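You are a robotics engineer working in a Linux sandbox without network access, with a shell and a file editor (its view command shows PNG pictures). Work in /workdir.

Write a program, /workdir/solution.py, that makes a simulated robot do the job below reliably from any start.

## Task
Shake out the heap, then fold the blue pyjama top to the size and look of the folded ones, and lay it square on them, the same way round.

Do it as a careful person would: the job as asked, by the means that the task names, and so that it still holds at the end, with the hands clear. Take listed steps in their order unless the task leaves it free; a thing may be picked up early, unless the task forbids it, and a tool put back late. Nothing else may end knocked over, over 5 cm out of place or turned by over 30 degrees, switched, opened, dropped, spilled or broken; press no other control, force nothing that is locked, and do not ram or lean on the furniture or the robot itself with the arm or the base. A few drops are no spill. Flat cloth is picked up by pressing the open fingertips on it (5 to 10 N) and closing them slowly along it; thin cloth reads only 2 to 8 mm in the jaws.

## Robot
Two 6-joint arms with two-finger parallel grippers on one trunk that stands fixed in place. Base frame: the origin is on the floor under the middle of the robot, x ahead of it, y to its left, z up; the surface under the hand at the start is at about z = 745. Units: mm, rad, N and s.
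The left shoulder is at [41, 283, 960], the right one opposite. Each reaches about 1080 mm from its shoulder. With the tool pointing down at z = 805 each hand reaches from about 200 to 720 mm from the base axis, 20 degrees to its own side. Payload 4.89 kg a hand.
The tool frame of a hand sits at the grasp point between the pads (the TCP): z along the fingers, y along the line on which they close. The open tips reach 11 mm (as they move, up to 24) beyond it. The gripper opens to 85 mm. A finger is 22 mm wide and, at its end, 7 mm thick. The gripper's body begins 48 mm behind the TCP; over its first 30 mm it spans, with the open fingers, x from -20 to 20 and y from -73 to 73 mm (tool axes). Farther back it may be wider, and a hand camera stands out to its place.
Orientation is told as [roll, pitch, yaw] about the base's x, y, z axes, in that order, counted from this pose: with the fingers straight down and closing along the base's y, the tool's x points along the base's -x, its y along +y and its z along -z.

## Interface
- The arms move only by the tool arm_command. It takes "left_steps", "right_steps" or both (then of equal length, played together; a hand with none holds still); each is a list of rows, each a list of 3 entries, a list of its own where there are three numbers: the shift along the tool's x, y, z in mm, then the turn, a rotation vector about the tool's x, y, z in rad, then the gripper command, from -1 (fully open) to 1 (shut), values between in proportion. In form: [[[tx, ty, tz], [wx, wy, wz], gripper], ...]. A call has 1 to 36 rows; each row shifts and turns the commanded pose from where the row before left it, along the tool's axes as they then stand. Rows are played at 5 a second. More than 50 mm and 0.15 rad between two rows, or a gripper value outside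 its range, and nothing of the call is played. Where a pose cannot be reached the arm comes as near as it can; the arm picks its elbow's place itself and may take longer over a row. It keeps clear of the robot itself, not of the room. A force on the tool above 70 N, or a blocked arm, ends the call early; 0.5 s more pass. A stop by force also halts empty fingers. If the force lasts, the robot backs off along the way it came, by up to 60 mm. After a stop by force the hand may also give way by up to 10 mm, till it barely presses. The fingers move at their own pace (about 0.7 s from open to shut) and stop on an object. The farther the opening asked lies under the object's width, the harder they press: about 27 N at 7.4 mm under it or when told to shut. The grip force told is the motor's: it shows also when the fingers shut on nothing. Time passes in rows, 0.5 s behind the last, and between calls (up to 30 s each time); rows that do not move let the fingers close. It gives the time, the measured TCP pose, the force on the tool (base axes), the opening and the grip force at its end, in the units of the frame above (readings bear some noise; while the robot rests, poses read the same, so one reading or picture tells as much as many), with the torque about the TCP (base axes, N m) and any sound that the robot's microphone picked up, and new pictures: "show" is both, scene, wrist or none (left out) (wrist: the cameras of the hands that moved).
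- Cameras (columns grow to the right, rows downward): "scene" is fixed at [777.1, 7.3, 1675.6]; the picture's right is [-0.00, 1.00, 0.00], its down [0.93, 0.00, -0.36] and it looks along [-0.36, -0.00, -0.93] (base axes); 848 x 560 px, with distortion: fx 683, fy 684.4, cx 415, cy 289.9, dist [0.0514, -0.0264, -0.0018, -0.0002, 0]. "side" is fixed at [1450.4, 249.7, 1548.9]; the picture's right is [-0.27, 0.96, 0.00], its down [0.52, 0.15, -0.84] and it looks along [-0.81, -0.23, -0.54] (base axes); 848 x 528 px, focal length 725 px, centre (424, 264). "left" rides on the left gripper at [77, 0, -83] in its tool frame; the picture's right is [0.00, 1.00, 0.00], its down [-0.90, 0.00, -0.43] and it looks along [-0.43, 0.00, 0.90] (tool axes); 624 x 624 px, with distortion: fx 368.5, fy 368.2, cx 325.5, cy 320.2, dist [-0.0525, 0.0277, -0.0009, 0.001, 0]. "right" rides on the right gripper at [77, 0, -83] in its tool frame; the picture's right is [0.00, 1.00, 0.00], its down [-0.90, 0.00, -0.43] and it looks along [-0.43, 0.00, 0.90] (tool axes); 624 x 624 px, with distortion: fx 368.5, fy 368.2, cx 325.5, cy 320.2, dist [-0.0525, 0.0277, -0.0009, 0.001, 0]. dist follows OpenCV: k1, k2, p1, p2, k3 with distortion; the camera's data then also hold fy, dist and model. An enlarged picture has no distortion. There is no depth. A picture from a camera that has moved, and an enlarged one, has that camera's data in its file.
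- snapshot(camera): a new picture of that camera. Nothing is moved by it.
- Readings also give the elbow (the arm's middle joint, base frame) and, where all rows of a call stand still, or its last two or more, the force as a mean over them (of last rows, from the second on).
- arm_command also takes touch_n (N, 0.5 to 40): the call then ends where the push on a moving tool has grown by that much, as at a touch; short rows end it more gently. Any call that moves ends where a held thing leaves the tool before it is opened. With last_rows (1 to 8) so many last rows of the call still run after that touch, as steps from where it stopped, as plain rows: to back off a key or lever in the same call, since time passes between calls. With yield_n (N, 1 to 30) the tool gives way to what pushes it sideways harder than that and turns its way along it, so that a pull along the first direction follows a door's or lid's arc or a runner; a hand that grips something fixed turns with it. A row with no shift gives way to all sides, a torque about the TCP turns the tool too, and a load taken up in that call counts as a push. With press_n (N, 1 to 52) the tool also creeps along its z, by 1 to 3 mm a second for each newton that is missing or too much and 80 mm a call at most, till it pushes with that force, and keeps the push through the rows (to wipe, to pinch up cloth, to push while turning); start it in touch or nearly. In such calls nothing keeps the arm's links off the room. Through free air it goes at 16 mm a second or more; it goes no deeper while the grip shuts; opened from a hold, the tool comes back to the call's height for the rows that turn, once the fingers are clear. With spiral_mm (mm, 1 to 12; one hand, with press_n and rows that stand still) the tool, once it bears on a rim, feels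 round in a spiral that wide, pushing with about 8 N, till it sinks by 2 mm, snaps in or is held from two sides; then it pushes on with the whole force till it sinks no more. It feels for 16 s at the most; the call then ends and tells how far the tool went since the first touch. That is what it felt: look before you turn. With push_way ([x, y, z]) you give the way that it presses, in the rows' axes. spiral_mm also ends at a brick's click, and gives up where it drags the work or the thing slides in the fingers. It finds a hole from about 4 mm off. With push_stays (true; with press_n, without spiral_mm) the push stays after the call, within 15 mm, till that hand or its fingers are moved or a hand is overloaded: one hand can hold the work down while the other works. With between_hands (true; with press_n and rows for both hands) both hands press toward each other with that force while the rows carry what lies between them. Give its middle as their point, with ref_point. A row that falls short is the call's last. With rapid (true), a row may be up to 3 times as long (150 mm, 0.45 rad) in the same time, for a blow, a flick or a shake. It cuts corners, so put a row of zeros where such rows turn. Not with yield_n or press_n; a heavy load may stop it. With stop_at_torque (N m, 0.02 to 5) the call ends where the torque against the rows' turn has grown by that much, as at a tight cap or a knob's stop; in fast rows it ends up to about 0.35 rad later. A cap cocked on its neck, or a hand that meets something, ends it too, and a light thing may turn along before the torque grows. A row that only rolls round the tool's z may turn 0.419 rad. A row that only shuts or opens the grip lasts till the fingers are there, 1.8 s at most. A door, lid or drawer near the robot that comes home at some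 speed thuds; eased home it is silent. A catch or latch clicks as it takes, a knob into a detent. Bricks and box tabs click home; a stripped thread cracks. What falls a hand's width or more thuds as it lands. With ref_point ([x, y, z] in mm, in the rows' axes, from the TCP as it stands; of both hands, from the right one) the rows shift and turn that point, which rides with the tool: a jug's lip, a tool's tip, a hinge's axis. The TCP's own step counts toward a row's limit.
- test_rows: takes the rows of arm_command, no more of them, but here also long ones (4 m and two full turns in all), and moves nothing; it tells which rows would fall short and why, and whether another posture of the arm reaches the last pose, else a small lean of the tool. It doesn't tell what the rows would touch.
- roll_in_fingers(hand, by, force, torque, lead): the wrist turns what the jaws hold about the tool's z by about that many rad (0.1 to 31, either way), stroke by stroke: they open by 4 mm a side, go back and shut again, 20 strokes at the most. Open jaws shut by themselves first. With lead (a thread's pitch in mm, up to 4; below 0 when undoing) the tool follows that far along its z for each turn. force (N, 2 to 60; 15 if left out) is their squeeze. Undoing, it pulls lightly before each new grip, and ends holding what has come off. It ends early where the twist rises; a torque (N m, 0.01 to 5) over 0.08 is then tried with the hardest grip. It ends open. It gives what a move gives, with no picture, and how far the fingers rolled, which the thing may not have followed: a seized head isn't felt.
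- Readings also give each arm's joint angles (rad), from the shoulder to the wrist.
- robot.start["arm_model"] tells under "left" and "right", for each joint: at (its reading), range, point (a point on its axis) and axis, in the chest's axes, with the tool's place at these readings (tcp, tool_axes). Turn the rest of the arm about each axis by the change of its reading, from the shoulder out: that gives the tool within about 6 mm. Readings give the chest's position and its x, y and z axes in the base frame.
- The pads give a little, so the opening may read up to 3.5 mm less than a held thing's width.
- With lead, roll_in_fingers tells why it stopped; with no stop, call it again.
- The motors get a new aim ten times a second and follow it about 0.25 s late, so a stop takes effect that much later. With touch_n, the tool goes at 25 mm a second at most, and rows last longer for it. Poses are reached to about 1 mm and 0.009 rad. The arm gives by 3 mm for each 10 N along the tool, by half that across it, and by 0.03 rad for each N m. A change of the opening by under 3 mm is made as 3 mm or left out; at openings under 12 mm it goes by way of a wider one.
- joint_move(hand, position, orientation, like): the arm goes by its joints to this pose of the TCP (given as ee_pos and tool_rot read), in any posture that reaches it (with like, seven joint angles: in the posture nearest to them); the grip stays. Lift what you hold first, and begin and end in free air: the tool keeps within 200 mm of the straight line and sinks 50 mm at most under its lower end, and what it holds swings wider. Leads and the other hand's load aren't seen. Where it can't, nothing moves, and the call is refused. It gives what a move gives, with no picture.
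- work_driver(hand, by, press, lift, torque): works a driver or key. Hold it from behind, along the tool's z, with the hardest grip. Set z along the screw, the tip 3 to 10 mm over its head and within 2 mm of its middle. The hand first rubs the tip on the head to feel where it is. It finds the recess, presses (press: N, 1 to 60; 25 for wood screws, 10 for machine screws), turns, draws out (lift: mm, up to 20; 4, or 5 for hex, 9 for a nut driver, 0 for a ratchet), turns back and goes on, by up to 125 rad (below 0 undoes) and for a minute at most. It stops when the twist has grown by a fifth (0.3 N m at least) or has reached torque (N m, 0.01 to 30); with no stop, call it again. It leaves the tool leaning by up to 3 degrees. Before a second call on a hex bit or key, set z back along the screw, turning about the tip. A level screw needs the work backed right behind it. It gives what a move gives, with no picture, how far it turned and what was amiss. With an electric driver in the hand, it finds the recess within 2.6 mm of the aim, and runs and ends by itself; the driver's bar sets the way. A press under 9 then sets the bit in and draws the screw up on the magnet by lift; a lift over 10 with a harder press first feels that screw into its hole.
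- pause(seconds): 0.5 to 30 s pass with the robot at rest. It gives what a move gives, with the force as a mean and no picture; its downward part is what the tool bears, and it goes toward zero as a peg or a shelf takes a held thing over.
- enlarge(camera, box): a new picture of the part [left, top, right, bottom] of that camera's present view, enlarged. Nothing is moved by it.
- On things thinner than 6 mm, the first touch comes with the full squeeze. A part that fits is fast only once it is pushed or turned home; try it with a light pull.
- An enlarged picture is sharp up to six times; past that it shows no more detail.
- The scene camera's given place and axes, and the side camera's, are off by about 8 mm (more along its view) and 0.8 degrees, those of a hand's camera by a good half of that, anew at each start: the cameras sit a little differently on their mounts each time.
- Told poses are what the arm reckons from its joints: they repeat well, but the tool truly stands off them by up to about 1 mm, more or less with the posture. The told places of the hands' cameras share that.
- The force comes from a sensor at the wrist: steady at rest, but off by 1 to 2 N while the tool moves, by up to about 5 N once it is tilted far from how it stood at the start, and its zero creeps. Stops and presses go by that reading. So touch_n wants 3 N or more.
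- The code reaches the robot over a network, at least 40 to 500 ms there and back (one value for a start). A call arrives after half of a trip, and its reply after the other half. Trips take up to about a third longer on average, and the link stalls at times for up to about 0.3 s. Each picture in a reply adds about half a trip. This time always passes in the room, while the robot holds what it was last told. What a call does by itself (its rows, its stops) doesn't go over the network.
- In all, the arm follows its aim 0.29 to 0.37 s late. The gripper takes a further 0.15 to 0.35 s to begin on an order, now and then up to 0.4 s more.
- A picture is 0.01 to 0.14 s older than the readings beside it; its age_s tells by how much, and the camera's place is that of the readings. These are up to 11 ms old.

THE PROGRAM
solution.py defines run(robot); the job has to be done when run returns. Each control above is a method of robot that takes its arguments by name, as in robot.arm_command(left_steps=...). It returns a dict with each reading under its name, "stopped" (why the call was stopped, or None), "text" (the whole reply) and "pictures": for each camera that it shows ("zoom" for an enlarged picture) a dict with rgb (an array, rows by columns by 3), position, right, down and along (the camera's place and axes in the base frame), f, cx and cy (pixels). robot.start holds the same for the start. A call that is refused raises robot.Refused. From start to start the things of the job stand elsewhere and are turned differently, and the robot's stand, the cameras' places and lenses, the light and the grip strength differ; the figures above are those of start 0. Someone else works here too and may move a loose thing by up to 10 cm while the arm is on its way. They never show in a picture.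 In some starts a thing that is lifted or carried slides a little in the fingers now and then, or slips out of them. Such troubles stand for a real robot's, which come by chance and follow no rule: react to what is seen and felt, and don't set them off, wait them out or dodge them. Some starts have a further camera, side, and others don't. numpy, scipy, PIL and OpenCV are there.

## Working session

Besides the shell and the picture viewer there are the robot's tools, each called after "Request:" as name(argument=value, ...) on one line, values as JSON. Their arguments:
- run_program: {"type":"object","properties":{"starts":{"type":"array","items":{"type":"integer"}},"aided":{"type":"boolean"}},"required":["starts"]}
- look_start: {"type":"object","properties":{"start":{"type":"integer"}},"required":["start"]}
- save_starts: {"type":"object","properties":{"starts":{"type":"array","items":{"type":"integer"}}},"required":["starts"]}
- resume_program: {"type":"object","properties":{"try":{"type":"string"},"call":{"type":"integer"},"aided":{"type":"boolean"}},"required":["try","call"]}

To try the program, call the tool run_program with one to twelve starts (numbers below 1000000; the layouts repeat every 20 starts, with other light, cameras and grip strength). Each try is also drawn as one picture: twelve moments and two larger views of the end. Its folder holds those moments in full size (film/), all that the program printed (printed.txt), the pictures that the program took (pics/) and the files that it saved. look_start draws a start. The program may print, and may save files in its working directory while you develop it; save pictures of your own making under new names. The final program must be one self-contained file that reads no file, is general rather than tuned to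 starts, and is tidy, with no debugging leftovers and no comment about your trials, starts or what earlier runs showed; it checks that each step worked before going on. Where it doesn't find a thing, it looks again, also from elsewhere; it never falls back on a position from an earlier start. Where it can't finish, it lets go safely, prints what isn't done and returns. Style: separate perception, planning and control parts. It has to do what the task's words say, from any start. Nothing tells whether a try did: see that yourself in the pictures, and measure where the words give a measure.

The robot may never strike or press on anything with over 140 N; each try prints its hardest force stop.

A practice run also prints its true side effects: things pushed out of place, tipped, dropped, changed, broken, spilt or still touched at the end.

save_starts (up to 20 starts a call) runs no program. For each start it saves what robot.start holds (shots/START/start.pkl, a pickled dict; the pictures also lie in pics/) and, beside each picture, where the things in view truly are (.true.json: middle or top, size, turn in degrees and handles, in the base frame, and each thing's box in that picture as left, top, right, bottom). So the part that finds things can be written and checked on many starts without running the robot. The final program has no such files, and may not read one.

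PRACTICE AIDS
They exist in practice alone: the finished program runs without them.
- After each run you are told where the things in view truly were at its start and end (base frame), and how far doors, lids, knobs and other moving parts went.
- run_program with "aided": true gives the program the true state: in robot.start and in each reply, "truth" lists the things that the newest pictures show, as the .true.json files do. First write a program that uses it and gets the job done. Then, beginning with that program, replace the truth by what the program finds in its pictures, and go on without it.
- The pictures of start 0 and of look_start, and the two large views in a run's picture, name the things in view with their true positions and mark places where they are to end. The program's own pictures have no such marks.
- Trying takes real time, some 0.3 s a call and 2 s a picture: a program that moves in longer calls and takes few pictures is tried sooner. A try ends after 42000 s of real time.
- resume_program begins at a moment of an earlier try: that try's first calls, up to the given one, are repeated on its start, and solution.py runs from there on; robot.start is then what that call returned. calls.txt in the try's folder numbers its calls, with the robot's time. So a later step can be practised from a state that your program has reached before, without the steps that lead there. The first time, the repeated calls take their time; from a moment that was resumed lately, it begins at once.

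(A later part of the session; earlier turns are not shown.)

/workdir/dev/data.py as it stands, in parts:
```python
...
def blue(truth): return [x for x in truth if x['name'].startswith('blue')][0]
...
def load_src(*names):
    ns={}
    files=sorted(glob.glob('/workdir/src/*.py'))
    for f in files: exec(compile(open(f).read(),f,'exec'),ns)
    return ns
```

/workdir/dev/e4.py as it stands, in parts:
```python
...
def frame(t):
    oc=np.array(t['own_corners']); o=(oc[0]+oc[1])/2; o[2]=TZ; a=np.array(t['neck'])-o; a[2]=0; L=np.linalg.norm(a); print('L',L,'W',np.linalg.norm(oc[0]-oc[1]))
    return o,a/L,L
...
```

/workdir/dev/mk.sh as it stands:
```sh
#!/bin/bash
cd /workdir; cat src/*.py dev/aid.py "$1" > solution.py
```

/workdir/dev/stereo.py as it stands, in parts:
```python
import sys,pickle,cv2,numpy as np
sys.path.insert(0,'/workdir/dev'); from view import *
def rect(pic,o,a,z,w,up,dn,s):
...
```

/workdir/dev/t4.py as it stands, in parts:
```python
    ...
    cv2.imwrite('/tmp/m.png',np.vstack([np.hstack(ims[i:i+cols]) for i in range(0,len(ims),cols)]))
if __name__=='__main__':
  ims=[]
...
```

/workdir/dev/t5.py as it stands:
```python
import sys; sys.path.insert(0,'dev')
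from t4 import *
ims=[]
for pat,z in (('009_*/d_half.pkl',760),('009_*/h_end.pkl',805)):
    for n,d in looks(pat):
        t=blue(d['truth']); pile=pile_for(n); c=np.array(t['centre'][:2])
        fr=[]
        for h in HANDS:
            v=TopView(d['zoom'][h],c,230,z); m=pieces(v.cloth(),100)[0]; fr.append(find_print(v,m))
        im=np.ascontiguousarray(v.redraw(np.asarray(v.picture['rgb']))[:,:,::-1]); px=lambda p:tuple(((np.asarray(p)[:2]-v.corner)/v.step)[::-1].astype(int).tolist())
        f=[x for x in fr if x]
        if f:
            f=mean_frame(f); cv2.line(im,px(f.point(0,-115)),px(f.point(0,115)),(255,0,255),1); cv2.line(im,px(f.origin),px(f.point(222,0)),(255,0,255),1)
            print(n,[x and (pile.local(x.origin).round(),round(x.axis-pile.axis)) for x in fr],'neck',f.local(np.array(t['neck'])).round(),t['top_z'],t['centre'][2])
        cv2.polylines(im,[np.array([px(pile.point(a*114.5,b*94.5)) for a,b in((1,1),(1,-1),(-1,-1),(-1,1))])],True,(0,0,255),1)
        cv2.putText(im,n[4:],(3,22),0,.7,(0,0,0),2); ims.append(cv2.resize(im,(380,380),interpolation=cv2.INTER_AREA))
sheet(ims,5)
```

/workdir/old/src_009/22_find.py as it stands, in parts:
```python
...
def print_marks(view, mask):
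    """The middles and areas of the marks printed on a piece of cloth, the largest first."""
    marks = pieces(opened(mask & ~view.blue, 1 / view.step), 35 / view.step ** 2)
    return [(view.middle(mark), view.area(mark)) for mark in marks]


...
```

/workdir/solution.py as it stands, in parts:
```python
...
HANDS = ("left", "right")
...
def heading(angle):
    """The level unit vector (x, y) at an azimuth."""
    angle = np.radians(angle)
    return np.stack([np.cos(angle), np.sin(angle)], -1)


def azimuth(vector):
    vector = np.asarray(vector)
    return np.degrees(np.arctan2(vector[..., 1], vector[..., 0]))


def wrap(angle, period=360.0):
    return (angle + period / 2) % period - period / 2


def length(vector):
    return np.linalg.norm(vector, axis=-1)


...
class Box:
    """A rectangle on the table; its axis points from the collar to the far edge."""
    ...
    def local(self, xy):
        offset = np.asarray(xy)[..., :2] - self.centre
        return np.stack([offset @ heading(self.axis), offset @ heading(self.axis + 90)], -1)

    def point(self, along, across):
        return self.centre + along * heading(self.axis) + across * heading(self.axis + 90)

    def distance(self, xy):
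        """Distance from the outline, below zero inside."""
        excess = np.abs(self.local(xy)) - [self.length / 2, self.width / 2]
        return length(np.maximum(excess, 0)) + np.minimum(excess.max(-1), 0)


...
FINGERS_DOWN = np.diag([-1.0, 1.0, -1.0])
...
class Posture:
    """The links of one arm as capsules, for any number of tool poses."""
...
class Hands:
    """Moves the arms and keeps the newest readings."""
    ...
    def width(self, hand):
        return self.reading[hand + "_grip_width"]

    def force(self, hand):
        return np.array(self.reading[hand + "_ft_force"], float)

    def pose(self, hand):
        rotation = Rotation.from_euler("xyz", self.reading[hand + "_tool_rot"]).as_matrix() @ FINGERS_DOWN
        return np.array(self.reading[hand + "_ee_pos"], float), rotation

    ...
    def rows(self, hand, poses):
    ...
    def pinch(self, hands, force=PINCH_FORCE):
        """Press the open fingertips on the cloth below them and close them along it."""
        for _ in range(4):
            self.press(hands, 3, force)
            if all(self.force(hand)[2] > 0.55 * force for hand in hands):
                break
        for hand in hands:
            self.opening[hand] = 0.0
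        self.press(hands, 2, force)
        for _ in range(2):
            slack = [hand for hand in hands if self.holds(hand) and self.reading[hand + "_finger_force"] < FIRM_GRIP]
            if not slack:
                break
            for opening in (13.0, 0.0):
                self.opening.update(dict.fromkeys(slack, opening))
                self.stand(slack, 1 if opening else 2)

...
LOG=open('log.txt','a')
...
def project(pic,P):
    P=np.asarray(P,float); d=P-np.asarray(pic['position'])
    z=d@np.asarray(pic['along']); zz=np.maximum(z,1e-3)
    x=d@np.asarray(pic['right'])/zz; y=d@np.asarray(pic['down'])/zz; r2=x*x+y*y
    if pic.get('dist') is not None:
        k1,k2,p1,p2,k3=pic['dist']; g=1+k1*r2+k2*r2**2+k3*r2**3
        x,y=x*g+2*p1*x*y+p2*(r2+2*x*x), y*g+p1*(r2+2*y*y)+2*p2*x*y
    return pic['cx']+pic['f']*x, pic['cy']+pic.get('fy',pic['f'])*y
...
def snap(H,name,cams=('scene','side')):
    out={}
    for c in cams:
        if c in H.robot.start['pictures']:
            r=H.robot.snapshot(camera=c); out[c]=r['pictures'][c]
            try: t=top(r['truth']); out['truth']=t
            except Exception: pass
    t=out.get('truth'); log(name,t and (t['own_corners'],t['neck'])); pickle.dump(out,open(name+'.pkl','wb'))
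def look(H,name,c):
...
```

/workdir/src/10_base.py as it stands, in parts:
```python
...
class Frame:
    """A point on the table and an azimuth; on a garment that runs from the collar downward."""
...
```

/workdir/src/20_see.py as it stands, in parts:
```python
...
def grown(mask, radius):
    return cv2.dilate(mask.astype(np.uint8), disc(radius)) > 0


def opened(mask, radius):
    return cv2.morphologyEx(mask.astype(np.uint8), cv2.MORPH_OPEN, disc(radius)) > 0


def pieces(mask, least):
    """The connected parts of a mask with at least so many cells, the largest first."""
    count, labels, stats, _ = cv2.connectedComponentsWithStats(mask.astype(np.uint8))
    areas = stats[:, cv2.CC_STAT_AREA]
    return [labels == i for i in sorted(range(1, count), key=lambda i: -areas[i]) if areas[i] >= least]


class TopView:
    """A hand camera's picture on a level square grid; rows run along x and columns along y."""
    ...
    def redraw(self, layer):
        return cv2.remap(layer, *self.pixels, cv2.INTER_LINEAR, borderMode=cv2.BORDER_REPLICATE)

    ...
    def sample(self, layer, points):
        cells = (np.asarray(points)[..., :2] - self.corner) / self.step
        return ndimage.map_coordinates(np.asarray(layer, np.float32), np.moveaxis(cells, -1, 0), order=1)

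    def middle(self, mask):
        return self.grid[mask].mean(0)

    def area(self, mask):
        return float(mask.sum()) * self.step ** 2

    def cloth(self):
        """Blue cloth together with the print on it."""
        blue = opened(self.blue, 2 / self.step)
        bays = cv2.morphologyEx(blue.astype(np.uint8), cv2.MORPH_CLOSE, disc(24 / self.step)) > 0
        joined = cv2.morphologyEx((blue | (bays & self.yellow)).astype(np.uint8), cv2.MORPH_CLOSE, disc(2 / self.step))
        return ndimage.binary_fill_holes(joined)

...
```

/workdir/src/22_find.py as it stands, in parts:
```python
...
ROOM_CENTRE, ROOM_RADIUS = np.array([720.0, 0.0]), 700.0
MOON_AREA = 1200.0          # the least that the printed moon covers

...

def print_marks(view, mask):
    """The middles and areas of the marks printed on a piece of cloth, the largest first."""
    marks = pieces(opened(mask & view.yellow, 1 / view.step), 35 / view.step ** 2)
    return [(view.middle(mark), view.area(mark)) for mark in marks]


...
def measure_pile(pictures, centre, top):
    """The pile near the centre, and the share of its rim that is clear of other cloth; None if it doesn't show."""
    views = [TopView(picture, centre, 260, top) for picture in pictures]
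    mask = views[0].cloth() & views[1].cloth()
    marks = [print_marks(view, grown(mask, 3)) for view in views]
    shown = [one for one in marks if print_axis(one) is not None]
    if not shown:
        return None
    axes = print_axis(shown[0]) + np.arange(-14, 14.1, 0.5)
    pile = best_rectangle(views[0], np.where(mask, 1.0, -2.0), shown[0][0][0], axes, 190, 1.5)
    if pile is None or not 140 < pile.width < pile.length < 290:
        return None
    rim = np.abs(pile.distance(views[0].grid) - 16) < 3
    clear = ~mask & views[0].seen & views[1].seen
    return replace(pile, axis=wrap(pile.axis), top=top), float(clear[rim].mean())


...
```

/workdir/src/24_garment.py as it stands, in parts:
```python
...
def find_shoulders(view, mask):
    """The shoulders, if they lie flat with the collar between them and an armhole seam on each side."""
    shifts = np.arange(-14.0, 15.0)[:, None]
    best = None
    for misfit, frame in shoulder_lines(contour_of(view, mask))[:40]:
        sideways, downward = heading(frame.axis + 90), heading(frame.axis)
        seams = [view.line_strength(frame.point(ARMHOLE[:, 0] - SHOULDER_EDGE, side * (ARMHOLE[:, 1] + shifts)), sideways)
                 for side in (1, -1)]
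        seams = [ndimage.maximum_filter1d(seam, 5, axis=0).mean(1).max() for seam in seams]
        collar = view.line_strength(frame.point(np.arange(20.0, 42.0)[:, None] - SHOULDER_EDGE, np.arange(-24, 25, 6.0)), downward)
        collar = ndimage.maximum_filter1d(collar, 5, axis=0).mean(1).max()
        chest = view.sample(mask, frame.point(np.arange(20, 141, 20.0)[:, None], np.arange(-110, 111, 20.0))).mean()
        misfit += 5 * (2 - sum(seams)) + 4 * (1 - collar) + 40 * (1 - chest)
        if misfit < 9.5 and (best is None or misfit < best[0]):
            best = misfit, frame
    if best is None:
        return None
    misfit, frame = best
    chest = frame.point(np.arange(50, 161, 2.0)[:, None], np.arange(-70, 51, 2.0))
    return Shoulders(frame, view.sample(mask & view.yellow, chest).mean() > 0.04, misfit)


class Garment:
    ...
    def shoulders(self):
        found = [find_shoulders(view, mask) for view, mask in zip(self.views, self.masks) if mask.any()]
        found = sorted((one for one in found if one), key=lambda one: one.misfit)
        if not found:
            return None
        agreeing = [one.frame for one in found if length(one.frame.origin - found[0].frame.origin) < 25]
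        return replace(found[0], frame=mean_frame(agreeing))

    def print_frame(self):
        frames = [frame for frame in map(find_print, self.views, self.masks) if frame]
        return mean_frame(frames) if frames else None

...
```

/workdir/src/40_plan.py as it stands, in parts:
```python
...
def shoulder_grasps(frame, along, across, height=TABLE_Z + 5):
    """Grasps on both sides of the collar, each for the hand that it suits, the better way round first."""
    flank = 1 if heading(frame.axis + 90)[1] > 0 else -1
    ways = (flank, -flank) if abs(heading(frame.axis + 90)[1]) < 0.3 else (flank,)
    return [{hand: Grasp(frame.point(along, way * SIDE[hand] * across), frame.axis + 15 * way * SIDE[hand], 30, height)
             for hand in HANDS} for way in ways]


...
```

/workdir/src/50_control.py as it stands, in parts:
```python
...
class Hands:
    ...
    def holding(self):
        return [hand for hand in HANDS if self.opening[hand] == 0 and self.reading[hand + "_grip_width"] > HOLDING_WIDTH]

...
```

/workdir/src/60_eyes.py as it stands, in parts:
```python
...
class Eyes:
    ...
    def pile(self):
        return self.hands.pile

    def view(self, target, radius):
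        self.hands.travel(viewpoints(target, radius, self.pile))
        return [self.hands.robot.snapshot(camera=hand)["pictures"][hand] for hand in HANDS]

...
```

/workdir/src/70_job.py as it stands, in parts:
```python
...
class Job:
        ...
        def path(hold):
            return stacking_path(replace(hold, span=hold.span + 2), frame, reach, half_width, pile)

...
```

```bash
            if free >= FREE_RIM or max(abs(pile.length - known.length), abs(pile.width - known.width)) < 10:
                self.hands.pile = pile

    def find_garment(self, place, radius, z=CLOTH_Z):
        """The loose top, looked for at a place and then all over the table; None if it isn't there."""
        for spot in [place, *SURVEY_SPOTS]:
            pictures = self.view(spot, radius)
            sighting = sight_garment(pictures, self.table, self.pile)
            for _ in range(2):
                if sighting and not sighting[1]:
                    pictures = self.view((sighting[0].min(0) + sighting[0].max(0)) / 2, WIDE_VIEW + 20)
                    sighting = sight_garment(pictures, self.table, self.pile)
            if sighting:
                points = sighting[0]
                return Garment(self.close_ups(pictures, points, z), (points.min(0) + points.max(0)) / 2, z, self.pile)
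            radius = WIDE_VIEW
        return None

    def see_stack(self):
        """What lies on the pile, seen together with it."""
        return Garment(self.view_pile(self.pile), self.pile.origin, self.pile.top + 14)
E
cat > src/70_job.py <<'E'


# ---------------------------------------------------------------------------
# The job
# ---------------------------------------------------------------------------

MOST_ROUNDS, MOST_STACKINGS, TIME_LIMIT = 18, 3, 750.0
OPEN_ENOUGH = 0.75


def fold_fault(outline, wanted_length):
    """What is wrong with the outline of a top whose bottom has been folded under, or None."""
    reach, slope, unevenness = bottom_edge(outline, 105)
    if abs(reach - wanted_length) > 18:
        return "it is folded %d mm long instead of %d mm" % (reach, wanted_length)
    if abs(slope) > 0.12 or unevenness > 12:
        return "the fold isn't straight"
    if outline[:, 0].min() < -18:
        return "cloth sticks out above the collar"
    low = outline[outline[:, 0] > reach - 45, 1]
    if min(low.max(), -low.min()) < BODY_WIDTH / 2 - 35:
        return "it is gathered at the fold"
    return None


def stack_fault(stack, pile):
    """What is wrong with the folded top on the pile, or None."""
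    frame = stack.print_frame()
    if frame is None:
        return "its front doesn't lie smooth on top"
    along, across = pile.local(frame.origin)
    if abs(across) > 18 or abs(along + pile.length / 2) > 22 or abs(wrap(frame.axis - pile.axis)) > 9:
        return "it doesn't lie square on the pile"
    if pile.distance(stack.contour).max() > 24:
        return "it sticks out over the pile"
    return None


class Job:
    def __init__(self, robot):
        self.hands = Hands(robot)
        self.eyes = Eyes(self.hands)
        self.place, self.radius = None, 180.0       # where the top is expected, and how far it may spread
        self.spreadings = self.stackings = 0
        self.most_open = 0.0
        self.on_pile = False
        self.last_held, self.repeats, self.missed = [], 0, []
        self.undone = "the heap isn't shaken out, and the top is neither folded nor laid on the pile"

    def work(self):
        for _ in range(MOST_ROUNDS):
            try:
                self.advance()
            except Setback as trouble:
                print("Looking again, as", trouble)
                self.set_down()
            if self.undone is None or self.stackings == MOST_STACKINGS or self.hands.reading["time_s"] > TIME_LIMIT:
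                return

    def advance(self):
        """Look at how things lie, and do the next step that this allows."""
        if self.hands.pile is None:
            self.place = self.eyes.survey()
        if self.on_pile:
            return self.take_off_pile()
        self.eyes.check_pile()
        garment = self.eyes.find_garment(self.place, self.radius)
        if garment is None:
            self.on_pile = True
            raise Setback("the top doesn't lie loose on the table")
        self.place, self.most_open = garment.centre, max(self.most_open, garment.openness)
        shoulders = garment.shoulders() if self.spreadings else None
        if shoulders and self.take_shoulders(shoulders):
            if self.most_open < OPEN_ENOUGH - 0.02 * max(self.spreadings - 3, 0):
                return self.spread(SHOULDER_DROP + 20, BODY_WIDTH - 30, None)
            self.fold_bottom(shoulders)
            return self.stack()
        shunned = [(place, 35.0 * (1 + self.repeats)) for place in self.last_held] + [(place, 90.0) for place in self.missed]
        for grasps, hem in corner_grasps(garment, self.hands.pile, shunned)[:30]:
            if self.take(grasps):
                return self.spread(HEM_DROP, SHOULDER_SPAN, 320.0) if hem else self.spread(None, BODY_WIDTH - 30, 460.0)
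        raise Setback("the arms can't get at the cloth")

    def take(self, grasps, turn=None, onward=None):
        """Pinch the cloth; False if the arms can't get at these grasps."""
        if turn is None:
            turn = wrap(90 - azimuth(grasps["left"].point - grasps["right"].point)) if len(grasps) == 2 else 0.0
        routes = self.hands.reach_for(grasps, turn, onward)
        if routes is None:
            return False
        empty = self.hands.take(grasps, routes)
        if empty:
            self.missed += [grasps[hand].point for hand in empty]
            raise Setback("a pinch came up empty")
        again = all(any(length(grasp.point - place) < 60 for place in self.last_held) for grasp in grasps.values())
        self.repeats = self.repeats + 1 if again else 0
        return True

    def take_shoulders(self, shoulders):
        pile = self.hands.pile
        for grasps in shoulder_grasps(shoulders.frame, 13.0, SHOULDER_SPAN / 2):
            misses = sum(length(grasp.point - place) < 15 for grasp in grasps.values() for place in self.missed)
            if clear_of(pile, grasps) and misses < 2:
                bar = 90 + wrap(azimuth(grasps["left"].point - grasps["right"].point) - 90)
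                if self.take(grasps, 90 + 45 * pile_flank(pile) * shoulders.facing(bar) - bar):
                    return True
        return False

    def take_off_pile(self):
        """Lift the top off the pile again, by its collar if that shows, and lay it out."""
        pile = self.hands.pile
        self.on_pile = False
        frame = self.eyes.see_stack().print_frame()
        options = shoulder_grasps(frame, 32.0, 62.0, pile.top + 12) if frame else []
        options += [{hand: Grasp(pile.origin, pile.axis, 90, pile.top + 12)} for hand in HANDS]
        if not any(self.take(grasps) for grasps in options):
            raise Setback("the arms can't get at the cloth on the pile")
        self.undone = "the top is neither folded nor laid on the pile"
        self.spread(HEM_DROP, BODY_WIDTH - 30, None)

    def spread(self, drop, low_span, widest):
        """Lift what the hands hold, stretch it up to the widest span, shake it and lay it out flat."""
        hands, table, pile = self.hands, self.eyes.table, self.hands.pile
        hold = hands.hold()
        hands.move(lifting_path(hold, hanging_place(table, pile), (drop or 370) + 25))
        hold = hands.pull_taut(widest) if widest and len(hold.yaws) == 2 else hands.hold()
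        hands.shake(hold, 1 if drop else 2)
        self.lay_out(hold, drop or np.clip(0.8 * FLAT_AREA / max(hold.span, 1), 320, 410), low_span)
        self.spreadings += 1

    def lay_out(self, hold, drop, low_span):
        paths = spreading_paths(hold, drop, low_span, self.eyes.table, self.hands.pile)
        route = self.hands.first_route(paths, "there is no room to lay the cloth out")
        self.hands.follow(route, shift=42)
        ends = [Hold.of(station, hold.yaws).centre for station in route if station[next(iter(hold.yaws))].point[2] > TABLE_Z + drop - 40]
        self.release((ends[-1] + self.hands.hold().centre) / 2, WIDE_VIEW)

    def release(self, place, radius):
        holding, aims = self.hands.holding(), self.hands.aims()
        self.place, self.radius = place, radius
        self.last_held, self.missed = [aims[hand].point[:2] for hand in holding], []
        self.hands.let_go(holding)

    def folded_size(self):
        """The length that the top is to get, and how far from its middle the sides are folded."""
        return self.hands.pile.length + 2, self.hands.pile.width / 2 - 3

    def fold_bottom(self, shoulders):
        hands, table, pile = self.hands, self.eyes.table, self.hands.pile
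        self.undone = "the top is neither folded nor laid on the pile"
        hold = hands.hold()
        facing = shoulders.facing(hold.bar)
        hold = replace(hold, span=hold.span + 3)
        hands.move(lifting_path(hold, (self.place + hanging_place(table, pile)) / 2, SHOULDER_DROP + 40))
        for path in bottom_fold_paths(hold, facing, self.folded_size()[0], table, pile):
            if hands.plan(path):
                hands.move(path[:1], rest=1)
                hands.move(path[1:], shift=32)
                return self.release(0.55 * hands.hold().centre + 0.45 * Hold.of(path[2]).centre, 210.0)
        raise Setback("there is no room to fold the cloth")

    def stack(self):
        """Check the first fold, then fold the sides under while laying the top on the pile."""
        hands = self.hands
        self.eyes.check_pile()
        garment = self.eyes.find_garment(self.place, self.radius, TABLE_Z + 14)
        frame = garment and garment.print_frame()
        if not frame:
            raise Setback("the front doesn't lie smooth on top after the first fold")
        self.place, pile = garment.centre, hands.pile
        folded_length, half_width = self.folded_size()
        outline = frame.local(garment.contour)
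        fault = fold_fault(outline, folded_length)
        if fault:
            raise Setback(fault)
        reach, slope, _ = bottom_edge(outline, 105)
        grasps = side_grasps(frame, reach + slope * half_width * pile_flank(pile), half_width, pile)

        def path(hold):
            return stacking_path(replace(hold, span=hold.span + 2), frame, reach, half_width, pile)

        if not (clear_of(pile, grasps) and self.take(grasps, wrap(pile.axis - frame.axis), path)):
            raise Setback("the arms can't get at the folded top's side")
        waypoints = path(hands.hold())
        hands.move(waypoints[:3], rest=2)
        hands.move(waypoints[3:], shift=30)
        self.on_pile, self.stackings = True, self.stackings + 1
        self.release(pile.origin, WIDE_VIEW)
        fault = stack_fault(self.eyes.see_stack(), pile)
        self.undone = fault and "the folded top lies on the pile, but " + fault
        if fault:
            raise Setback(fault)

    def set_down(self):
        """Leave on the table whatever the hands still hold, and get them clear of it."""
        hands = self.hands
        try:
            holding = hands.holding()
            if any(hands.aims()[hand].point[2] > hands.pile.top + 60 for hand in holding):
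                if len(holding) == 1:
                    hands.let_go([OTHER[holding[0]]])
                    hands.travel([[{OTHER[holding[0]]: PARKED[OTHER[holding[0]]]}]])
                self.lay_out(hands.hold(), 410.0, BODY_WIDTH - 30)
        except Setback as trouble:
            print("Letting go here, as", trouble)
        try:
            low = [hand for hand in HANDS if hands.opening[hand] == 0 or hands.aims()[hand].point[2] < HOVER_Z + 40]
            if low:
                hands.let_go(low)
        except Setback as trouble:
            print("The hands aren't clear, as", trouble)


def run(robot):
    job = Job(robot)
    job.work()
    print("Not done: %s." % job.undone if job.undone else "The top lies folded on the pile.")
E
python3 - <<'E'
s=open('/workdir/src/10_base.py').read()
s=s.replace('from itertools import combinations','from itertools import permutations, product')
open('/workdir/src/10_base.py','w').write(s)
s=open('/workdir/src/24_garment.py').read()
s=s.replace('''    misfit: float

''','''    misfit: float

    def facing(self, bar):
        """+1 if a bar from the right hand to the left one points to the wearer's left, else -1."""
        return 1 if (abs(wrap(bar - self.frame.axis - 90)) < 90) == self.face_up else -1

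''',1)
open('/workdir/src/24_garment.py','w').write(s)
s=open('/workdir/src/30_motion.py').read()
open('/workdir/src/30_motion.py','w').write('\n'+s if not s.startswith('\n\n') else s)
E
cat src/*.py > /tmp/all.py; python3 -c "exec(open('/tmp/all.py').read())"; python3 -m pyflakes /tmp/all.py 2>&1 | head; wc /tmp/all.py
```

```text
python3.13: No module named pyflakes
 1416  8463 69157 /tmp/all.py
```

```bash
cd /workdir; sed -i 's/frame.axis + 15 \* way \* SIDE\[hand\], 30, height)/frame.axis - 15 * way * SIDE[hand], 30, height)/' src/40_plan.py
cat > dev/aid.py <<'E'


import os,pickle,time,json
T0=time.time(); LOG=open('log.txt','a'); STATE={'n':0,'truth':None}
def startno(): return int(os.getcwd().split('start')[-1].split('_')[0])
def log(*a): print(*a,file=LOG,flush=True)
def rnd(x): return np.round(x).astype(int).tolist()
def top(truth): return ([t for t in truth or [] if t['name'].startswith('blue')] or [None])[0]
def wrapm(cls,name,after=None,before=None):
    f=getattr(cls,name)
    def g(s,*a,**k):
        if before: before(s,*a,**k)
        r=f(s,*a,**k)
        if after: after(s,r,*a,**k)
        return r
    setattr(cls,name,g)
_cmd=Hands.command
def _command(s,rows,**o):
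    try: _cmd(s,rows,**o)
    finally:
        l=s.reading; log('   t',l['time_s'],round(time.time()-T0),len(next(iter(rows.values()))),*[k for k in o if k!='push_way'],*[f"{h[0]}:{rnd(l[h+'_ee_pos'])} F{l[h+'_ft_force']} w{l[h+'_grip_width']} f{l[h+'_finger_force']}" for h in rows],(l['stopped'] or '')[:90])
Hands.command=_command
def dump(name,**d):
    STATE['n']+=1; name='%02d_%s'%(STATE['n'],name); pickle.dump(dict(d,truth=STATE['truth']),open(name+'.pkl','wb')); return name
class Spy:
    def __init__(s,r): s.r=r; s.Refused=r.Refused; s.start=r.start
    def arm_command(s,**k): return s.r.arm_command(**k)
    def enlarge(s,**k): return s.r.enlarge(**k)
    def snapshot(s,**k):
        r=s.r.snapshot(**k)
        if r.get('truth'): STATE['truth']=list({t['name']+str(t.get('centre',[0,0,0])[2]>766 and 'yaw' in t):t for t in (STATE['truth'] or [])+r['truth']}.values())
        return r
def _view(s,r,target,radius): s.last=r; s.all=getattr(s,'all',[])+r
wrapm(Eyes,'view',_view)
def _zoom(s,r,*a): s.zoom=r
wrapm(Eyes,'close_ups',_zoom)
def box(b): return b and (rnd(b.origin),round(b.axis,1),round(b.length),round(b.width),round(b.top))
wrapm(Eyes,'survey',lambda s,r:log(dump('survey',pictures=s.all),'table',box(s.table),'pile',box(s.pile),'heap',rnd(r)))
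wrapm(Eyes,'check_pile',lambda s,r:log(dump('pile',zoom=s.zoom,pile=vars(s.pile)) if STATE['n']<2 else 'pile',box(s.pile)))
def _garment(s,g,place=None,radius=None,z=None):
    if g is None: return log('no garment')
    t=top(STATE['truth']); sh=g.shoulders(); f=g.print_frame()
    log(dump('look' if z is None and place is not None else 'half' if place is not None else 'stack',zoom=s.zoom,centre=g.views[0].corner+340,z=g.views[0].z,pile=vars(s.pile),table=vars(s.table)),'open %.2f'%g.openness,'shoulders',sh and (rnd(sh.frame.origin),round(sh.frame.axis),sh.face_up,round(sh.misfit,1)),'print',f and (rnd(f.origin),round(f.axis)))
    if t: log('   truth',json.dumps({k:v for k,v in t.items() if k not in('name','box')}))
wrapm(Eyes,'find_garment',_garment); wrapm(Eyes,'see_stack',_garment)
wrapm(Hands,'take',before=lambda s,g,r:log('TAKE',{h:(rnd(x.point),round(x.closing),round(r[1][-1][h].yaw),rnd(r[1][-1][h].lean)) for h,x in g.items()}))
def _follow(s,route,*a,**k):
    if s.holding(): log('   route',[{h[0]:(rnd(st[h].point),round(st[h].yaw),rnd(st[h].lean)) for h in s.holding()} for st in route[1:]])
wrapm(Hands,'follow',before=_follow)
for n in ('spread','fold_bottom','stack','take_off_pile','set_down'): wrapm(Job,n,before=lambda s,*a,n=n:log('STEP',n,[x for x in a if not isinstance(x,Shoulders)]))
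_print=print
def print(*a,**k):
    _print(*a,**k)
    if 'file' not in k: log('PRINT',*a)
_run=run
def run(robot):
    try: _run(Spy(robot))
    except StopIteration: log('stopped by plan')
E
cat > dev/p1.py <<'E'
def _stop(s,g,r):
    log('WOULD TAKE',{h:(rnd(x.point),round(x.closing),round(r[1][-1][h].yaw),rnd(r[1][-1][h].lean)) for h,x in g.items()}); raise StopIteration
Hands.take=_stop
MOST_ROUNDS=2
E
bash dev/mk.sh dev/p1.py
cat > dev/fake.py <<'E'
"kinematic stand-in for the robot that draws flat textures: catches program and planning errors"
import sys,os,pickle,json,time,glob,cv2,numpy as np
sys.path.insert(0,'/workdir/dev'); from data import *
S=load_src(); globals().update({k:S[k] for k in 'TopView Frame Box heading azimuth pieces at_height length wrap Posture Rotation FINGERS_DOWN HANDS find_print find_shoulders grown'.split()})
def cut(pic,c,z,frame_of,r=330):
    v=TopView(pic,c,r,z); m=min(pieces(S['opened'](v.cloth(),3),6000),key=lambda p:length(v.middle(p)-c)); f=frame_of(v,m)
    g=f.point(np.arange(-450,450.)[:,None],np.arange(-450,450.)); rgb=v.redraw(np.asarray(pic['rgb'],'f4')); w=np.median(rgb[v.seen&~grown(m,20)&grown(m,40)],0)
    return np.dstack([v.sample(rgb[...,i]/w[i]*200,g) for i in range(3)]+[v.sample(m,g)]).astype('f4')
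def textures():
    if os.path.exists('/tmp/tex.pkl'): return pickle.load(open('/tmp/tex.pkl','rb'))
    T={}; L=lambda n:pickle.load(open('/workdir/runs/009_start%s.pkl'%n,'rb'))
    d=L('10/a_sleeves'); t=blue(d['truth']); oc=np.array(t['own_corners'])[:,:2]; c=np.array(t['centre'][:2])
    T['sleeves']=cut(d['zoom']['right'],c,751,lambda v,m:Frame(oc[:2].mean(0),azimuth(oc[0]-oc[1])-90))
    d=L('2/b_hem'); T['flat']=cut(d['zoom']['right'],np.array(blue(d['truth'])['centre'][:2]),751,lambda v,m:find_shoulders(v,m).frame)
    x=T['flat'][:,::-1].copy(); y=grown(x[...,0]>x[...,2]-5,3)&~grown(x[...,3]<.5,8); x[y,:3]=np.median(x[x[...,3]>.9],0)[:3]; T['back']=x
    d=L('10/d_half'); T['half']=cut(d['zoom']['right'],np.array(blue(d['truth'])['centre'][:2]),759,find_print)
    d=L('10/h_end'); T['packet']=cut(d['zoom']['right'],np.array(blue(d['truth'])['centre'][:2]),800,find_print)
    s=pickle.load(open('/workdir/runs/003_start10/s1.pkl','rb')); x=max([t for t in s['truth'] if 'yaw' in t],key=lambda t:t['centre'][2]); c=np.array(x['centre'][:2])
    T['pile']=cut(s['pictures']['right'],c,786,lambda v,m:Frame(c,x['yaw']-90),170); c=np.array(blue(s['truth'])['centre'][:2])
    T['heap']=cut(s['pictures']['right'],c,770,lambda v,m:Frame(c,0.),150)
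    pickle.dump(T,open('/tmp/tex.pkl','wb')); return T
TEX=textures()
class Fake:
    class Refused(Exception): pass
    def __init__(s,k):
        s.start=pickle.load(open(f'/workdir/shots/{k%20}/start.pkl','rb')); tr=json.load(open(f'/workdir/shots/{k%20}/pics/000_scene.true.json'))['things']
        x=max([t for t in tr if 'yaw' in t],key=lambda t:t['centre'][2]); s.pile=Box(np.array(x['centre'][:2]),x['yaw']-90,229,189,786.)
        s.cloth=('heap',Frame(np.array(blue(tr)['centre'][:2]),0.),770); s.st=dict(s.start); s.n=0; s.track=[]; s.good=1 if k//20%2==0 else -1; s.cpu=0; s.k=k
    def arm_command(s,left_steps=None,right_steps=None,rapid=False,**k):
        s.st=dict(s.st); s.n+=1; was=s.st['left_grip_width']; P={}; s.st['stopped']=None
        if left_steps and right_steps: assert len(left_steps)==len(right_steps)
        for h,rows in(('left',left_steps),('right',right_steps)):
            if not rows: continue
            assert 1<=len(rows)<=36; json.dumps(rows)
            p=np.array(s.st[h+'_ee_pos']); R=Rotation.from_euler('xyz',s.st[h+'_tool_rot']).as_matrix()@FINGERS_DOWN; P[h]=[]
            if k.get('touch_n')==3 and left_steps and right_steps:
                span=length(np.array(s.sp)); rows=rows[:max(1,int(((380 if s.cloth[0]=='heap' else 285)-span)/10))]
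            for t,w,gr in rows:
                f=3 if rapid else 1
                assert np.linalg.norm(t)<=50*f and np.linalg.norm(w)<=.15*f and -1<=gr<=1,(t,w,gr)
                p=p+R@t; R=R@Rotation.from_rotvec(w).as_matrix(); P[h].append(p+22*R[:,2])
                if Posture(h,p,R).stretch>814: print('   !! reach',h,p.round())
                if s.pile.distance(P[h][-1])<0 and P[h][-1][2]<786:
                    if 'touch_n' in k: break
                    print('   !! pile hit',h,p.round())
            if 'press_n' in k: p[2]=772 if s.pile.distance(p)>0 else 815
            s.st[h+'_ee_pos']=p.round(1).tolist(); s.st[h+'_tool_rot']=Rotation.from_matrix(R@FINGERS_DOWN).as_euler('xyz').tolist()
            s.st[h+'_grip_width']=max(3.,(1-gr)*42.5); s.st[h+'_finger_force']=30; s.st[h+'_ft_force']=[0,0,7. if 'press_n' in k else 0]
        s.sp=np.array(s.st['left_ee_pos'])-s.st['right_ee_pos']
        if len(P)==2 and was<4: s.track+=list(zip(P['left'],P['right']))
        if was<4 and s.st['left_grip_width']>20 and len(s.track)>12:
            L,R=s.track[-1]; c=((L+R)/2)[:2]; bar=azimuth(L-R); kind=s.cloth[0]
            def side(z): m=[((a+b)/2)[:2] for a,b in s.track if a[2]>z][-1]; return 1 if (m-c)@heading(bar+90)>0 else -1
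            back=bar+90*side(745+(150 if kind!='half' else 170))
            if kind in('heap','packet'): s.cloth=('sleeves',Frame(c+290*heading(back),back+180),751)
            elif kind=='sleeves': s.cloth=('flat' if (abs(wrap(bar-(back+180)-90))<90)==(s.good>0) else 'back',Frame(c+348*heading(back),back+180),751)
            elif kind in('flat','back'):
                if (abs(wrap(bar-back-90))<90)!=(s.good>0): print('   !! face down',)
                s.cloth=('half',Frame(c-44*heading(back),back),759)
            else: s.cloth=('packet',Frame(c-148*heading(back+90)+84*heading(back),back+90),800)
            s.track=[]; print('   ',s.cloth[0],s.cloth[1].origin.round(),round(wrap(s.cloth[1].axis)),'bar',round(bar),end=';')
        s.st['time_s']=round(s.st['time_s']+.2*len(left_steps or right_steps)+.75,1)
        return s.st
    def render(s,h,box=None):
        t0=time.process_time()
        p=np.array(s.st[h+'_ee_pos']); R=Rotation.from_euler('xyz',s.st[h+'_tool_rot']).as_matrix()@FINGERS_DOWN
        c=dict(position=(p+R@[77,0,-83]).tolist(),right=R[:,1].tolist(),down=(R@[-.903,0,-.43]).tolist(),along=(R@[-.43,0,.903]).tolist(),f=368.,cx=325.,cy=320.)
        if box: z=624/(box[2]-box[0]); assert min(box)>=0 and max(box)<=624 and all(type(b) is int for b in box); c.update(f=368*z,cx=(325-box[0])*z,cy=(320-box[1])*z)
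        v,u=np.indices((624,624)); d=np.array(c['along'])+((u-c['cx'])/c['f'])[...,None]*c['right']+((v-c['cy'])/c['f'])[...,None]*c['down']
        hit=lambda z:(np.array(c['position'])+d*((z-c['position'][2])/np.minimum(d[...,2:],-1e-3)))[...,:2]
        q=hit(745); im=np.where((Box(np.array([1000.,-130]),45.,800,1150).distance(q)<0)[...,None],200.,np.array([120.,100,80]))
        for name,f,z in sorted([s.cloth,('pile',s.pile,786)],key=lambda x:x[2]):
            l=(f.local(hit(z))+450).astype('f4'); t=cv2.remap(TEX[name],l[...,1],l[...,0],cv2.INTER_LINEAR); im=im*(1-t[...,3:])+t[...,:3]*t[...,3:]
        s.cpu+=time.process_time()-t0
        return dict(c,rgb=im.clip(0,255).astype('u1'))
    def snapshot(s,camera): return dict(s.st,pictures={camera:s.render(camera)})
    def enlarge(s,camera,box): return {'pictures':{'zoom':s.render(camera,box)}}
if __name__=='__main__':
    cv2.setNumThreads(1)
    for k in map(int,sys.argv[2:]):
        os.makedirs(f'/tmp/f_start{k}',exist_ok=True); os.chdir(f'/tmp/f_start{k}'); os.system('rm -f log.txt *.pkl'); t=time.process_time()
        g={'__name__':'__main__'}; exec(compile(open(sys.argv[1]).read(),sys.argv[1],'exec'),g)
        r=Fake(k); g['run'](r); print('== end',k,r.st['time_s'],r.n,'cpu',round(time.process_time()-t-r.cpu,1),flush=True)
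E
python3 dev/fake.py /workdir/solution.py 0 16; cut -c1-250 /tmp/f_start0/log.txt
```

```text
   t 3.2 0 12 l:[759, -129, 786] F[0, 0, 0] w38.0 f30 r:[718, -295, 786] F[0, 0, 0] w38.0 f30 
   t 4.6 0 3 press_n l:[759, -129, 772] F[0, 0, 7.0] w38.0 f30 r:[718, -295, 772] F[0, 0, 7.0] w38.0 f30 
   t 5.8 0 2 press_n l:[759, -129, 772] F[0, 0, 7.0] w3.0 f30 r:[718, -295, 772] F[0, 0, 7.0] w3.0 f30 
   t 8.3 0 9 l:[844, -13, 1126] F[0, 0, 0] w3.0 f30 r:[810, -181, 1127] F[0, 0, 0] w3.0 f30 
   t 11.9 0 14 touch_n l:[873, 99, 1126] F[0, 0, 0] w3.0 f30 r:[782, -293, 1127] F[0, 0, 0] w3.0 f30 
span 387.60972206357536 drop 322.4893311099602
hang440 ([[799.0, -268.0, 747.0], [731.0, -227.0, 746.0], [764.0, -114.0, 746.0], [716.0, -311.0, 746.0]], [684.0, -135.0, 747.0])
   t 13.1 0 2 l:[867, 90, 1198] F[0, 0, 0] w3.0 f30 r:[784, -286, 1200] F[0, 0, 0] w3.0 f30 
   t 14.7 0 4 rapid l:[867, 90, 1198] F[0, 0, 0] w3.0 f30 r:[784, -286, 1200] F[0, 0, 0] w3.0 f30 
route [{'l': ([695.0, 214.0, 1097.0], -5, [6.0, 0.0]), 'r': ([695.0, -174.0, 1097.0], 6, [0.0, 0.0])}, {'l': ([775.0, 214.0, 1037.0], -5, [0.0, 0.0]), 'r': ([775.0, -174.0, 1037.0], 6, [0.0, 0.0])}, {'l': ([1067.0, 214.0, 770.0], -5, [30.0, 0.0]), 'r
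   t 19.1 0 18 l:[1056, 214, 788] F[0, 0, 0] w3.0 f30 r:[1057, -178, 788] F[0, 0, 0] w3.0 f30 
   t 20.1 0 1 l:[1056, 214, 788] F[0, 0, 0] w30.000000000000004 f30 r:[1057, -178, 788] F[0, 0, 0] w30.000000000000004 f30 
   t 21.7 0 4 l:[1034, 214, 872] F[0, 0, 0] w30.000000000000004 f30 r:[1034, -187, 871] F[0, 0, 0] w30.000000000000004 f30 
   t 24.6 0 11 l:[754, 136, 1216] F[0, 0, 0] w30.000000000000004 f30 r:[754, -113, 1216] F[0, 0, 0] w30.000000000000004 f30 
a_sleeves {"name": "blue pyjama top", "centre": [901.9852450555853, 19.975856427591182, 769.0269678904845], "corners": [[800.0, -292.0, 756.0], [774.0, -102.0, 757.0], [665.0, -126.0, 751.0], [711.0, -338.0, 749.0]], "top_z": 853.0, "own_corners": [[
   t 27.4 0 10 l:[752, 159, 781] F[0, 0, 0] w38.0 f30 r:[752, -119, 781] F[0, 0, 0] w38.0 f30 
   t 28.8 0 3 press_n l:[752, 159, 772] F[0, 0, 7.0] w38.0 f30 r:[752, -119, 772] F[0, 0, 7.0] w38.0 f30 
   t 29.9 0 2 press_n l:[752, 159, 772] F[0, 0, 7.0] w3.0 f30 r:[752, -119, 772] F[0, 0, 7.0] w3.0 f30 
   t 32.5 0 9 l:[825, 139, 1176] F[0, 0, 0] w3.0 f30 r:[825, -139, 1176] F[0, 0, 0] w3.0 f30 
   t 33.9 0 3 touch_n l:[826, 147, 1177] F[0, 0, 0] w3.0 f30 r:[826, -147, 1177] F[0, 0, 0] w3.0 f30 
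span 278.4719848467403 drop 380
hang320 ([[736.0, -135.0, 769.0], [736.0, 175.0, 769.0], [1067.0, 220.0, 769.0], [1068.0, -180.0, 769.0]], [1068.0, 20.0, 769.0])
route [{'l': ([557.0, -230.0, 1155.0], 95, [6.0, -6.0]), 'r': ([771.0, -409.0, 1155.0], 5, [0.0, 0.0])}, {'l': ([609.0, -168.0, 1095.0], 95, [0.0, 0.0]), 'r': ([822.0, -347.0, 1095.0], 5, [0.0, 0.0])}, {'l': ([834.0, 100.0, 770.0], 95, [0.0, 0.0]), '
   t 39.6 1 25 l:[834, 100, 791] F[0, 0, 0] w3.0 f30 r:[1034, -81, 787] F[0, 0, 0] w3.0 f30 
   t 40.6 1 1 l:[834, 100, 791] F[0, 0, 0] w30.000000000000004 f30 r:[1034, -81, 787] F[0, 0, 0] w30.000000000000004 f30 
   t 42.1 1 4 l:[834, 100, 881] F[0, 0, 0] w30.000000000000004 f30 r:[1008, -86, 868] F[0, 0, 0] w30.000000000000004 f30 
   t 45.5 1 13 l:[716, 22, 1216] F[0, 0, 0] w30.000000000000004 f30 r:[713, -224, 1216] F[0, 0, 0] w30.000000000000004 f30 
b_hem {"name": "blue pyjama top", "centre": [811.7740325141381, -143.04114630057455, 769.0071834423813], "corners": [[800.0, -292.0, 756.0], [774.0, -102.0, 757.0], [665.0, -126.0, 751.0], [711.0, -338.0, 749.0]], "top_z": 853.0, "own_corners": [[105
L 400.310504483707
shoulder edge -25
shoulder edge -25
   t 48.5 1 11 l:[631, -203, 781] F[0, 0, 0] w38.0 f30 r:[784, -331, 781] F[0, 0, 0] w38.0 f30 
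   t 49.9 1 3 press_n l:[631, -203, 772] F[0, 0, 7.0] w38.0 f30 r:[784, -331, 772] F[0, 0, 7.0] w38.0 f30 
   t 51.0 1 2 press_n l:[631, -203, 772] F[0, 0, 7.0] w3.0 f30 r:[784, -331, 772] F[0, 0, 7.0] w3.0 f30 
   t 53.8 1 10 l:[746, -6, 1162] F[0, 0, 0] w3.0 f30 r:[897, -141, 1160] F[0, 0, 0] w3.0 f30 
fold place [ 700. -300.] 44.99999999999997
   t 55.9 1 7 l:[630, -220, 1146] F[0, 0, 0] w3.0 f30 r:[776, -365, 1147] F[0, 0, 0] w3.0 f30 
c_hang ([[1059.0, -89.0, 769.0], [822.0, 110.0, 769.0], [530.0, -168.0, 769.0], [836.0, -425.0, 769.0]], [683.0, -296.0, 769.0])
   t 60.2 1 18 l:[618, -234, 784] F[0, 0, 0] w3.0 f30 r:[762, -382, 782] F[0, 0, 0] w3.0 f30 
   t 61.2 1 1 l:[618, -234, 784] F[0, 0, 0] w30.000000000000004 f30 r:[762, -382, 782] F[0, 0, 0] w30.000000000000004 f30 
   t 62.8 1 4 l:[597, -246, 866] F[0, 0, 0] w30.000000000000004 f30 r:[741, -402, 861] F[0, 0, 0] w30.000000000000004 f30 
   t 65.5 1 10 l:[682, -20, 1216] F[0, 0, 0] w30.000000000000004 f30 r:[682, -269, 1216] F[0, 0, 0] w30.000000000000004 f30 
d_half {"name": "blue pyjama top", "centre": [703.222821160037, -296.8585126315798, 765.0103697460615], "corners": [[800.0, -292.0, 756.0], [774.0, -102.0, 757.0], [665.0, -126.0, 751.0], [711.0, -338.0, 749.0]], "top_z": 853.0, "own_corners": [[700.
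fold at 187.0 wanted 187.0 neck 0.0 hem [0. 0.]
   t 69.8 1 18 l:[756, -120, 788] F[0, 0, 0] w38.0 f30 r:[674, -202, 788] F[0, 0, 0] w38.0 f30 
   t 71.1 1 3 press_n l:[756, -120, 772] F[0, 0, 7.0] w38.0 f30 r:[674, -202, 772] F[0, 0, 7.0] w38.0 f30 
   t 72.2 1 2 press_n l:[756, -120, 772] F[0, 0, 7.0] w3.0 f30 r:[674, -202, 772] F[0, 0, 7.0] w3.0 f30 
   t 76.4 1 17 l:[556, 135, 1142] F[0, 0, 0] w3.0 f30 r:[467, 57, 1143] F[0, 0, 0] w3.0 f30 
e_hang ([[700.0, -300.0, 765.0], [700.0, -300.0, 765.0], [700.0, -300.0, 765.0], [700.0, -300.0, 765.0]], [700.0, -300.0, 765.0])
   t 78.6 1 7 l:[658, 12, 1005] F[0, 0, 0] w3.0 f30 r:[564, -64, 1005] F[0, 0, 0] w3.0 f30 
f_turn ([[700.0, -300.0, 765.0], [700.0, -300.0, 765.0], [700.0, -300.0, 765.0], [700.0, -300.0, 765.0]], [700.0, -300.0, 765.0])
   t 81.3 1 10 l:[529, 166, 825] F[0, 0, 0] w3.0 f30 r:[436, 88, 826] F[0, 0, 0] w3.0 f30 
g_down ([[700.0, -300.0, 765.0], [700.0, -300.0, 765.0], [700.0, -300.0, 765.0], [700.0, -300.0, 765.0]], [700.0, -300.0, 765.0])
   t 82.2 1 1 l:[529, 166, 825] F[0, 0, 0] w30.000000000000004 f30 r:[436, 88, 826] F[0, 0, 0] w30.000000000000004 f30 
   t 83.8 1 4 l:[510, 189, 904] F[0, 0, 0] w30.000000000000004 f30 r:[413, 102, 907] F[0, 0, 0] w30.000000000000004 f30 
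   t 88.3 1 19 l:[476, 146, 1216] F[0, 0, 0] w30.000000000000004 f30 r:[476, -104, 1216] F[0, 0, 0] w30.000000000000004 f30 
h_end {"name": "blue pyjama top", "centre": [502.2198485251729, 105.93637076167222, 808.0369727811698], "corners": [[800.0, -292.0, 756.0], [774.0, -102.0, 757.0], [665.0, -126.0, 751.0], [711.0, -338.0, 749.0]], "top_z": 853.0, "own_corners": [[492.Traceback (most recent call last):
  File "/workdir/dev/fake.py", line 22, in <module>
    TEX=textures()
  File "/workdir/dev/fake.py", line 16, in textures
    d=L('10/d_half'); T['half']=cut(d['zoom']['right'],np.array(blue(d['truth'])['centre'][:2]),759,find_print)
                                ~~~^^^^^^^^^^^^^^^^^^^^^^^^^^^^^^^^^^^^^^^^^^^^^^^^^^^^^^^^^^^^^^^^^^^^^^^^^^^^
  File "/workdir/dev/fake.py", line 7, in cut
    g=f.point(np.arange(-450,450.)[:,None],np.arange(-450,450.)); rgb=v.redraw(np.asarray(pic['rgb'],'f4')); w=np.median(rgb[v.seen&~grown(m,20)&grown(m,40)],0)
      ^^^^^^^
AttributeError: 'NoneType' object has no attribute 'point'
```

```bash
cd /workdir; python3 - <<'E'
s=open('src/22_find.py').read()
s=s.replace('''    marks = pieces(opened(mask & view.yellow, 1 / view.step), 35 / view.step ** 2)
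    return [(view.middle(mark), view.area(mark)) for mark in marks]''','''    marks = pieces(opened(mask & ~view.blue, 1 / view.step), 35 / view.step ** 2)
    return [(view.middle(mark), view.area(mark)) for mark in marks if view.tint[mark].min() < -0.04]''')
s=s.replace("print_marks(view, grown(mask, 3))","print_marks(view, mask)").replace("MOON_AREA = 1200.0 ","MOON_AREA = 1000.0 ")
open('src/22_find.py','w').write(s)
s=open('src/24_garment.py').read()
s=s.replace("view.sample(mask & view.yellow, chest).mean() > 0.04","view.sample(mask & view.yellow, chest).mean() > 0.02")
open('src/24_garment.py','w').write(s)
E
rm -rf /tmp/f_start*; bash dev/mk.sh dev/p1.py; python3 dev/t5.py | head -3; python3 dev/fake.py /workdir/solution.py 0 16 && cut -c1-250 /tmp/f_start0/log.txt
```

```text
009_start0/d_half [(array([-114., -374.]), 8), (array([-122., -370.]), 5)] neck [28. -2.] 781.0 756.0
009_start10/d_half [(array([ 213., -171.]), 0), (array([ 206., -178.]), 0)] neck [12.  1.] 793.0 755.0
009_start2/d_half [(array([-199., -344.]), 0), (array([-209., -350.]), -1)] neck [17.  3.] 787.0 757.0Traceback (most recent call last):
  File "/workdir/dev/fake.py", line 22, in <module>
    TEX=textures()
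  File "/workdir/dev/fake.py", line 18, in textures
    s=pickle.load(open('/workdir/runs/003_start10/s1.pkl','rb')); x=max([t for t in s['truth'] if 'yaw' in t],key=lambda t:t['centre'][2]); c=np.array(x['centre'][:2])
                                                                    ~~~^^^^^^^^^^^^^^^^^^^^^^^^^^^^^^^^^^^^^^^^^^^^^^^^^^^^^^^^^^^^^^^^^^^
ValueError: max() iterable argument is empty
```

```bash
cd /workdir; python3 - <<'E'
s=open('dev/fake.py').read()
s=s.replace("""x=max([t for t in s['truth'] if 'yaw' in t],key""","""s['truth']=json.load(open('/workdir/shots/10/pics/000_scene.true.json'))['things']; x=max([t for t in s['truth'] if 'yaw' in t],key""")
open('dev/fake.py','w').write(s)
E
python3 dev/fake.py /workdir/solution.py 0 16 && cut -c1-250 /tmp/f_start0/log.txt
```

```text
Looking again, as the folded tops are nowhere to be seen
Looking again, as the folded tops are nowhere to be seen
Not done: the heap isn't shaken out, and the top is neither folded nor laid on the pile.
== end 0 37.1 18 cpu 12.3
Looking again, as the folded tops are nowhere to be seen
Looking again, as the folded tops are nowhere to be seen
Not done: the heap isn't shaken out, and the top is neither folded nor laid on the pile.
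== end 16 38.6 18 cpu 11.9
   t 2.2 0 7 l:[554, 110, 1335] F[0, 0, 0] w38.0 f30 r:[554, -110, 1335] F[0, 0, 0] w38.0 f30 
   t 4.0 0 5 l:[721, 111, 1318] F[0, 0, 0] w38.0 f30 r:[721, -111, 1318] F[0, 0, 0] w38.0 f30 
   t 5.8 1 5 l:[632, 127, 1202] F[0, 0, 0] w38.0 f30 r:[632, -84, 1202] F[0, 0, 0] w38.0 f30 
   t 8.2 2 8 l:[561, -130, 1320] F[0, 0, 0] w38.0 f30 r:[562, -353, 1318] F[0, 0, 0] w38.0 f30 
   t 10.5 3 8 l:[632, 127, 1202] F[0, 0, 0] w38.0 f30 r:[632, -84, 1202] F[0, 0, 0] w38.0 f30 
   t 12.7 3 7 l:[562, 353, 1318] F[0, 0, 0] w38.0 f30 r:[561, 130, 1320] F[0, 0, 0] w38.0 f30 
   t 14.8 5 7 l:[632, 127, 1202] F[0, 0, 0] w38.0 f30 r:[632, -84, 1202] F[0, 0, 0] w38.0 f30 
   t 16.8 5 6 l:[486, 109, 1332] F[0, 0, 0] w38.0 f30 r:[486, -109, 1332] F[0, 0, 0] w38.0 f30 
   t 18.8 8 6 l:[633, 127, 1202] F[0, 0, 0] w38.0 f30 r:[633, -84, 1202] F[0, 0, 0] w38.0 f30 
PRINT Looking again, as the folded tops are nowhere to be seen
STEP set_down []
   t 20.6 8 5 l:[554, 110, 1335] F[0, 0, 0] w38.0 f30 r:[554, -110, 1335] F[0, 0, 0] w38.0 f30 
   t 22.4 8 5 l:[721, 111, 1318] F[0, 0, 0] w38.0 f30 r:[721, -111, 1318] F[0, 0, 0] w38.0 f30 
   t 24.1 10 5 l:[632, 127, 1202] F[0, 0, 0] w38.0 f30 r:[632, -84, 1202] F[0, 0, 0] w38.0 f30 
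   t 26.5 10 8 l:[561, -130, 1320] F[0, 0, 0] w38.0 f30 r:[562, -353, 1318] F[0, 0, 0] w38.0 f30 
   t 28.9 11 8 l:[632, 127, 1202] F[0, 0, 0] w38.0 f30 r:[632, -84, 1202] F[0, 0, 0] w38.0 f30 
   t 31.0 12 7 l:[562, 353, 1318] F[0, 0, 0] w38.0 f30 r:[561, 130, 1320] F[0, 0, 0] w38.0 f30 
   t 33.1 14 7 l:[632, 127, 1202] F[0, 0, 0] w38.0 f30 r:[632, -84, 1202] F[0, 0, 0] w38.0 f30 
   t 35.1 14 6 l:[486, 109, 1332] F[0, 0, 0] w38.0 f30 r:[486, -109, 1332] F[0, 0, 0] w38.0 f30 
   t 37.1 17 6 l:[633, 127, 1202] F[0, 0, 0] w38.0 f30 r:[633, -84, 1202] F[0, 0, 0] w38.0 f30 
PRINT Looking again, as the folded tops are nowhere to be seen
STEP set_down []
PRINT Not done: the heap isn't shaken out, and the top is neither folded nor laid on the pile.
```

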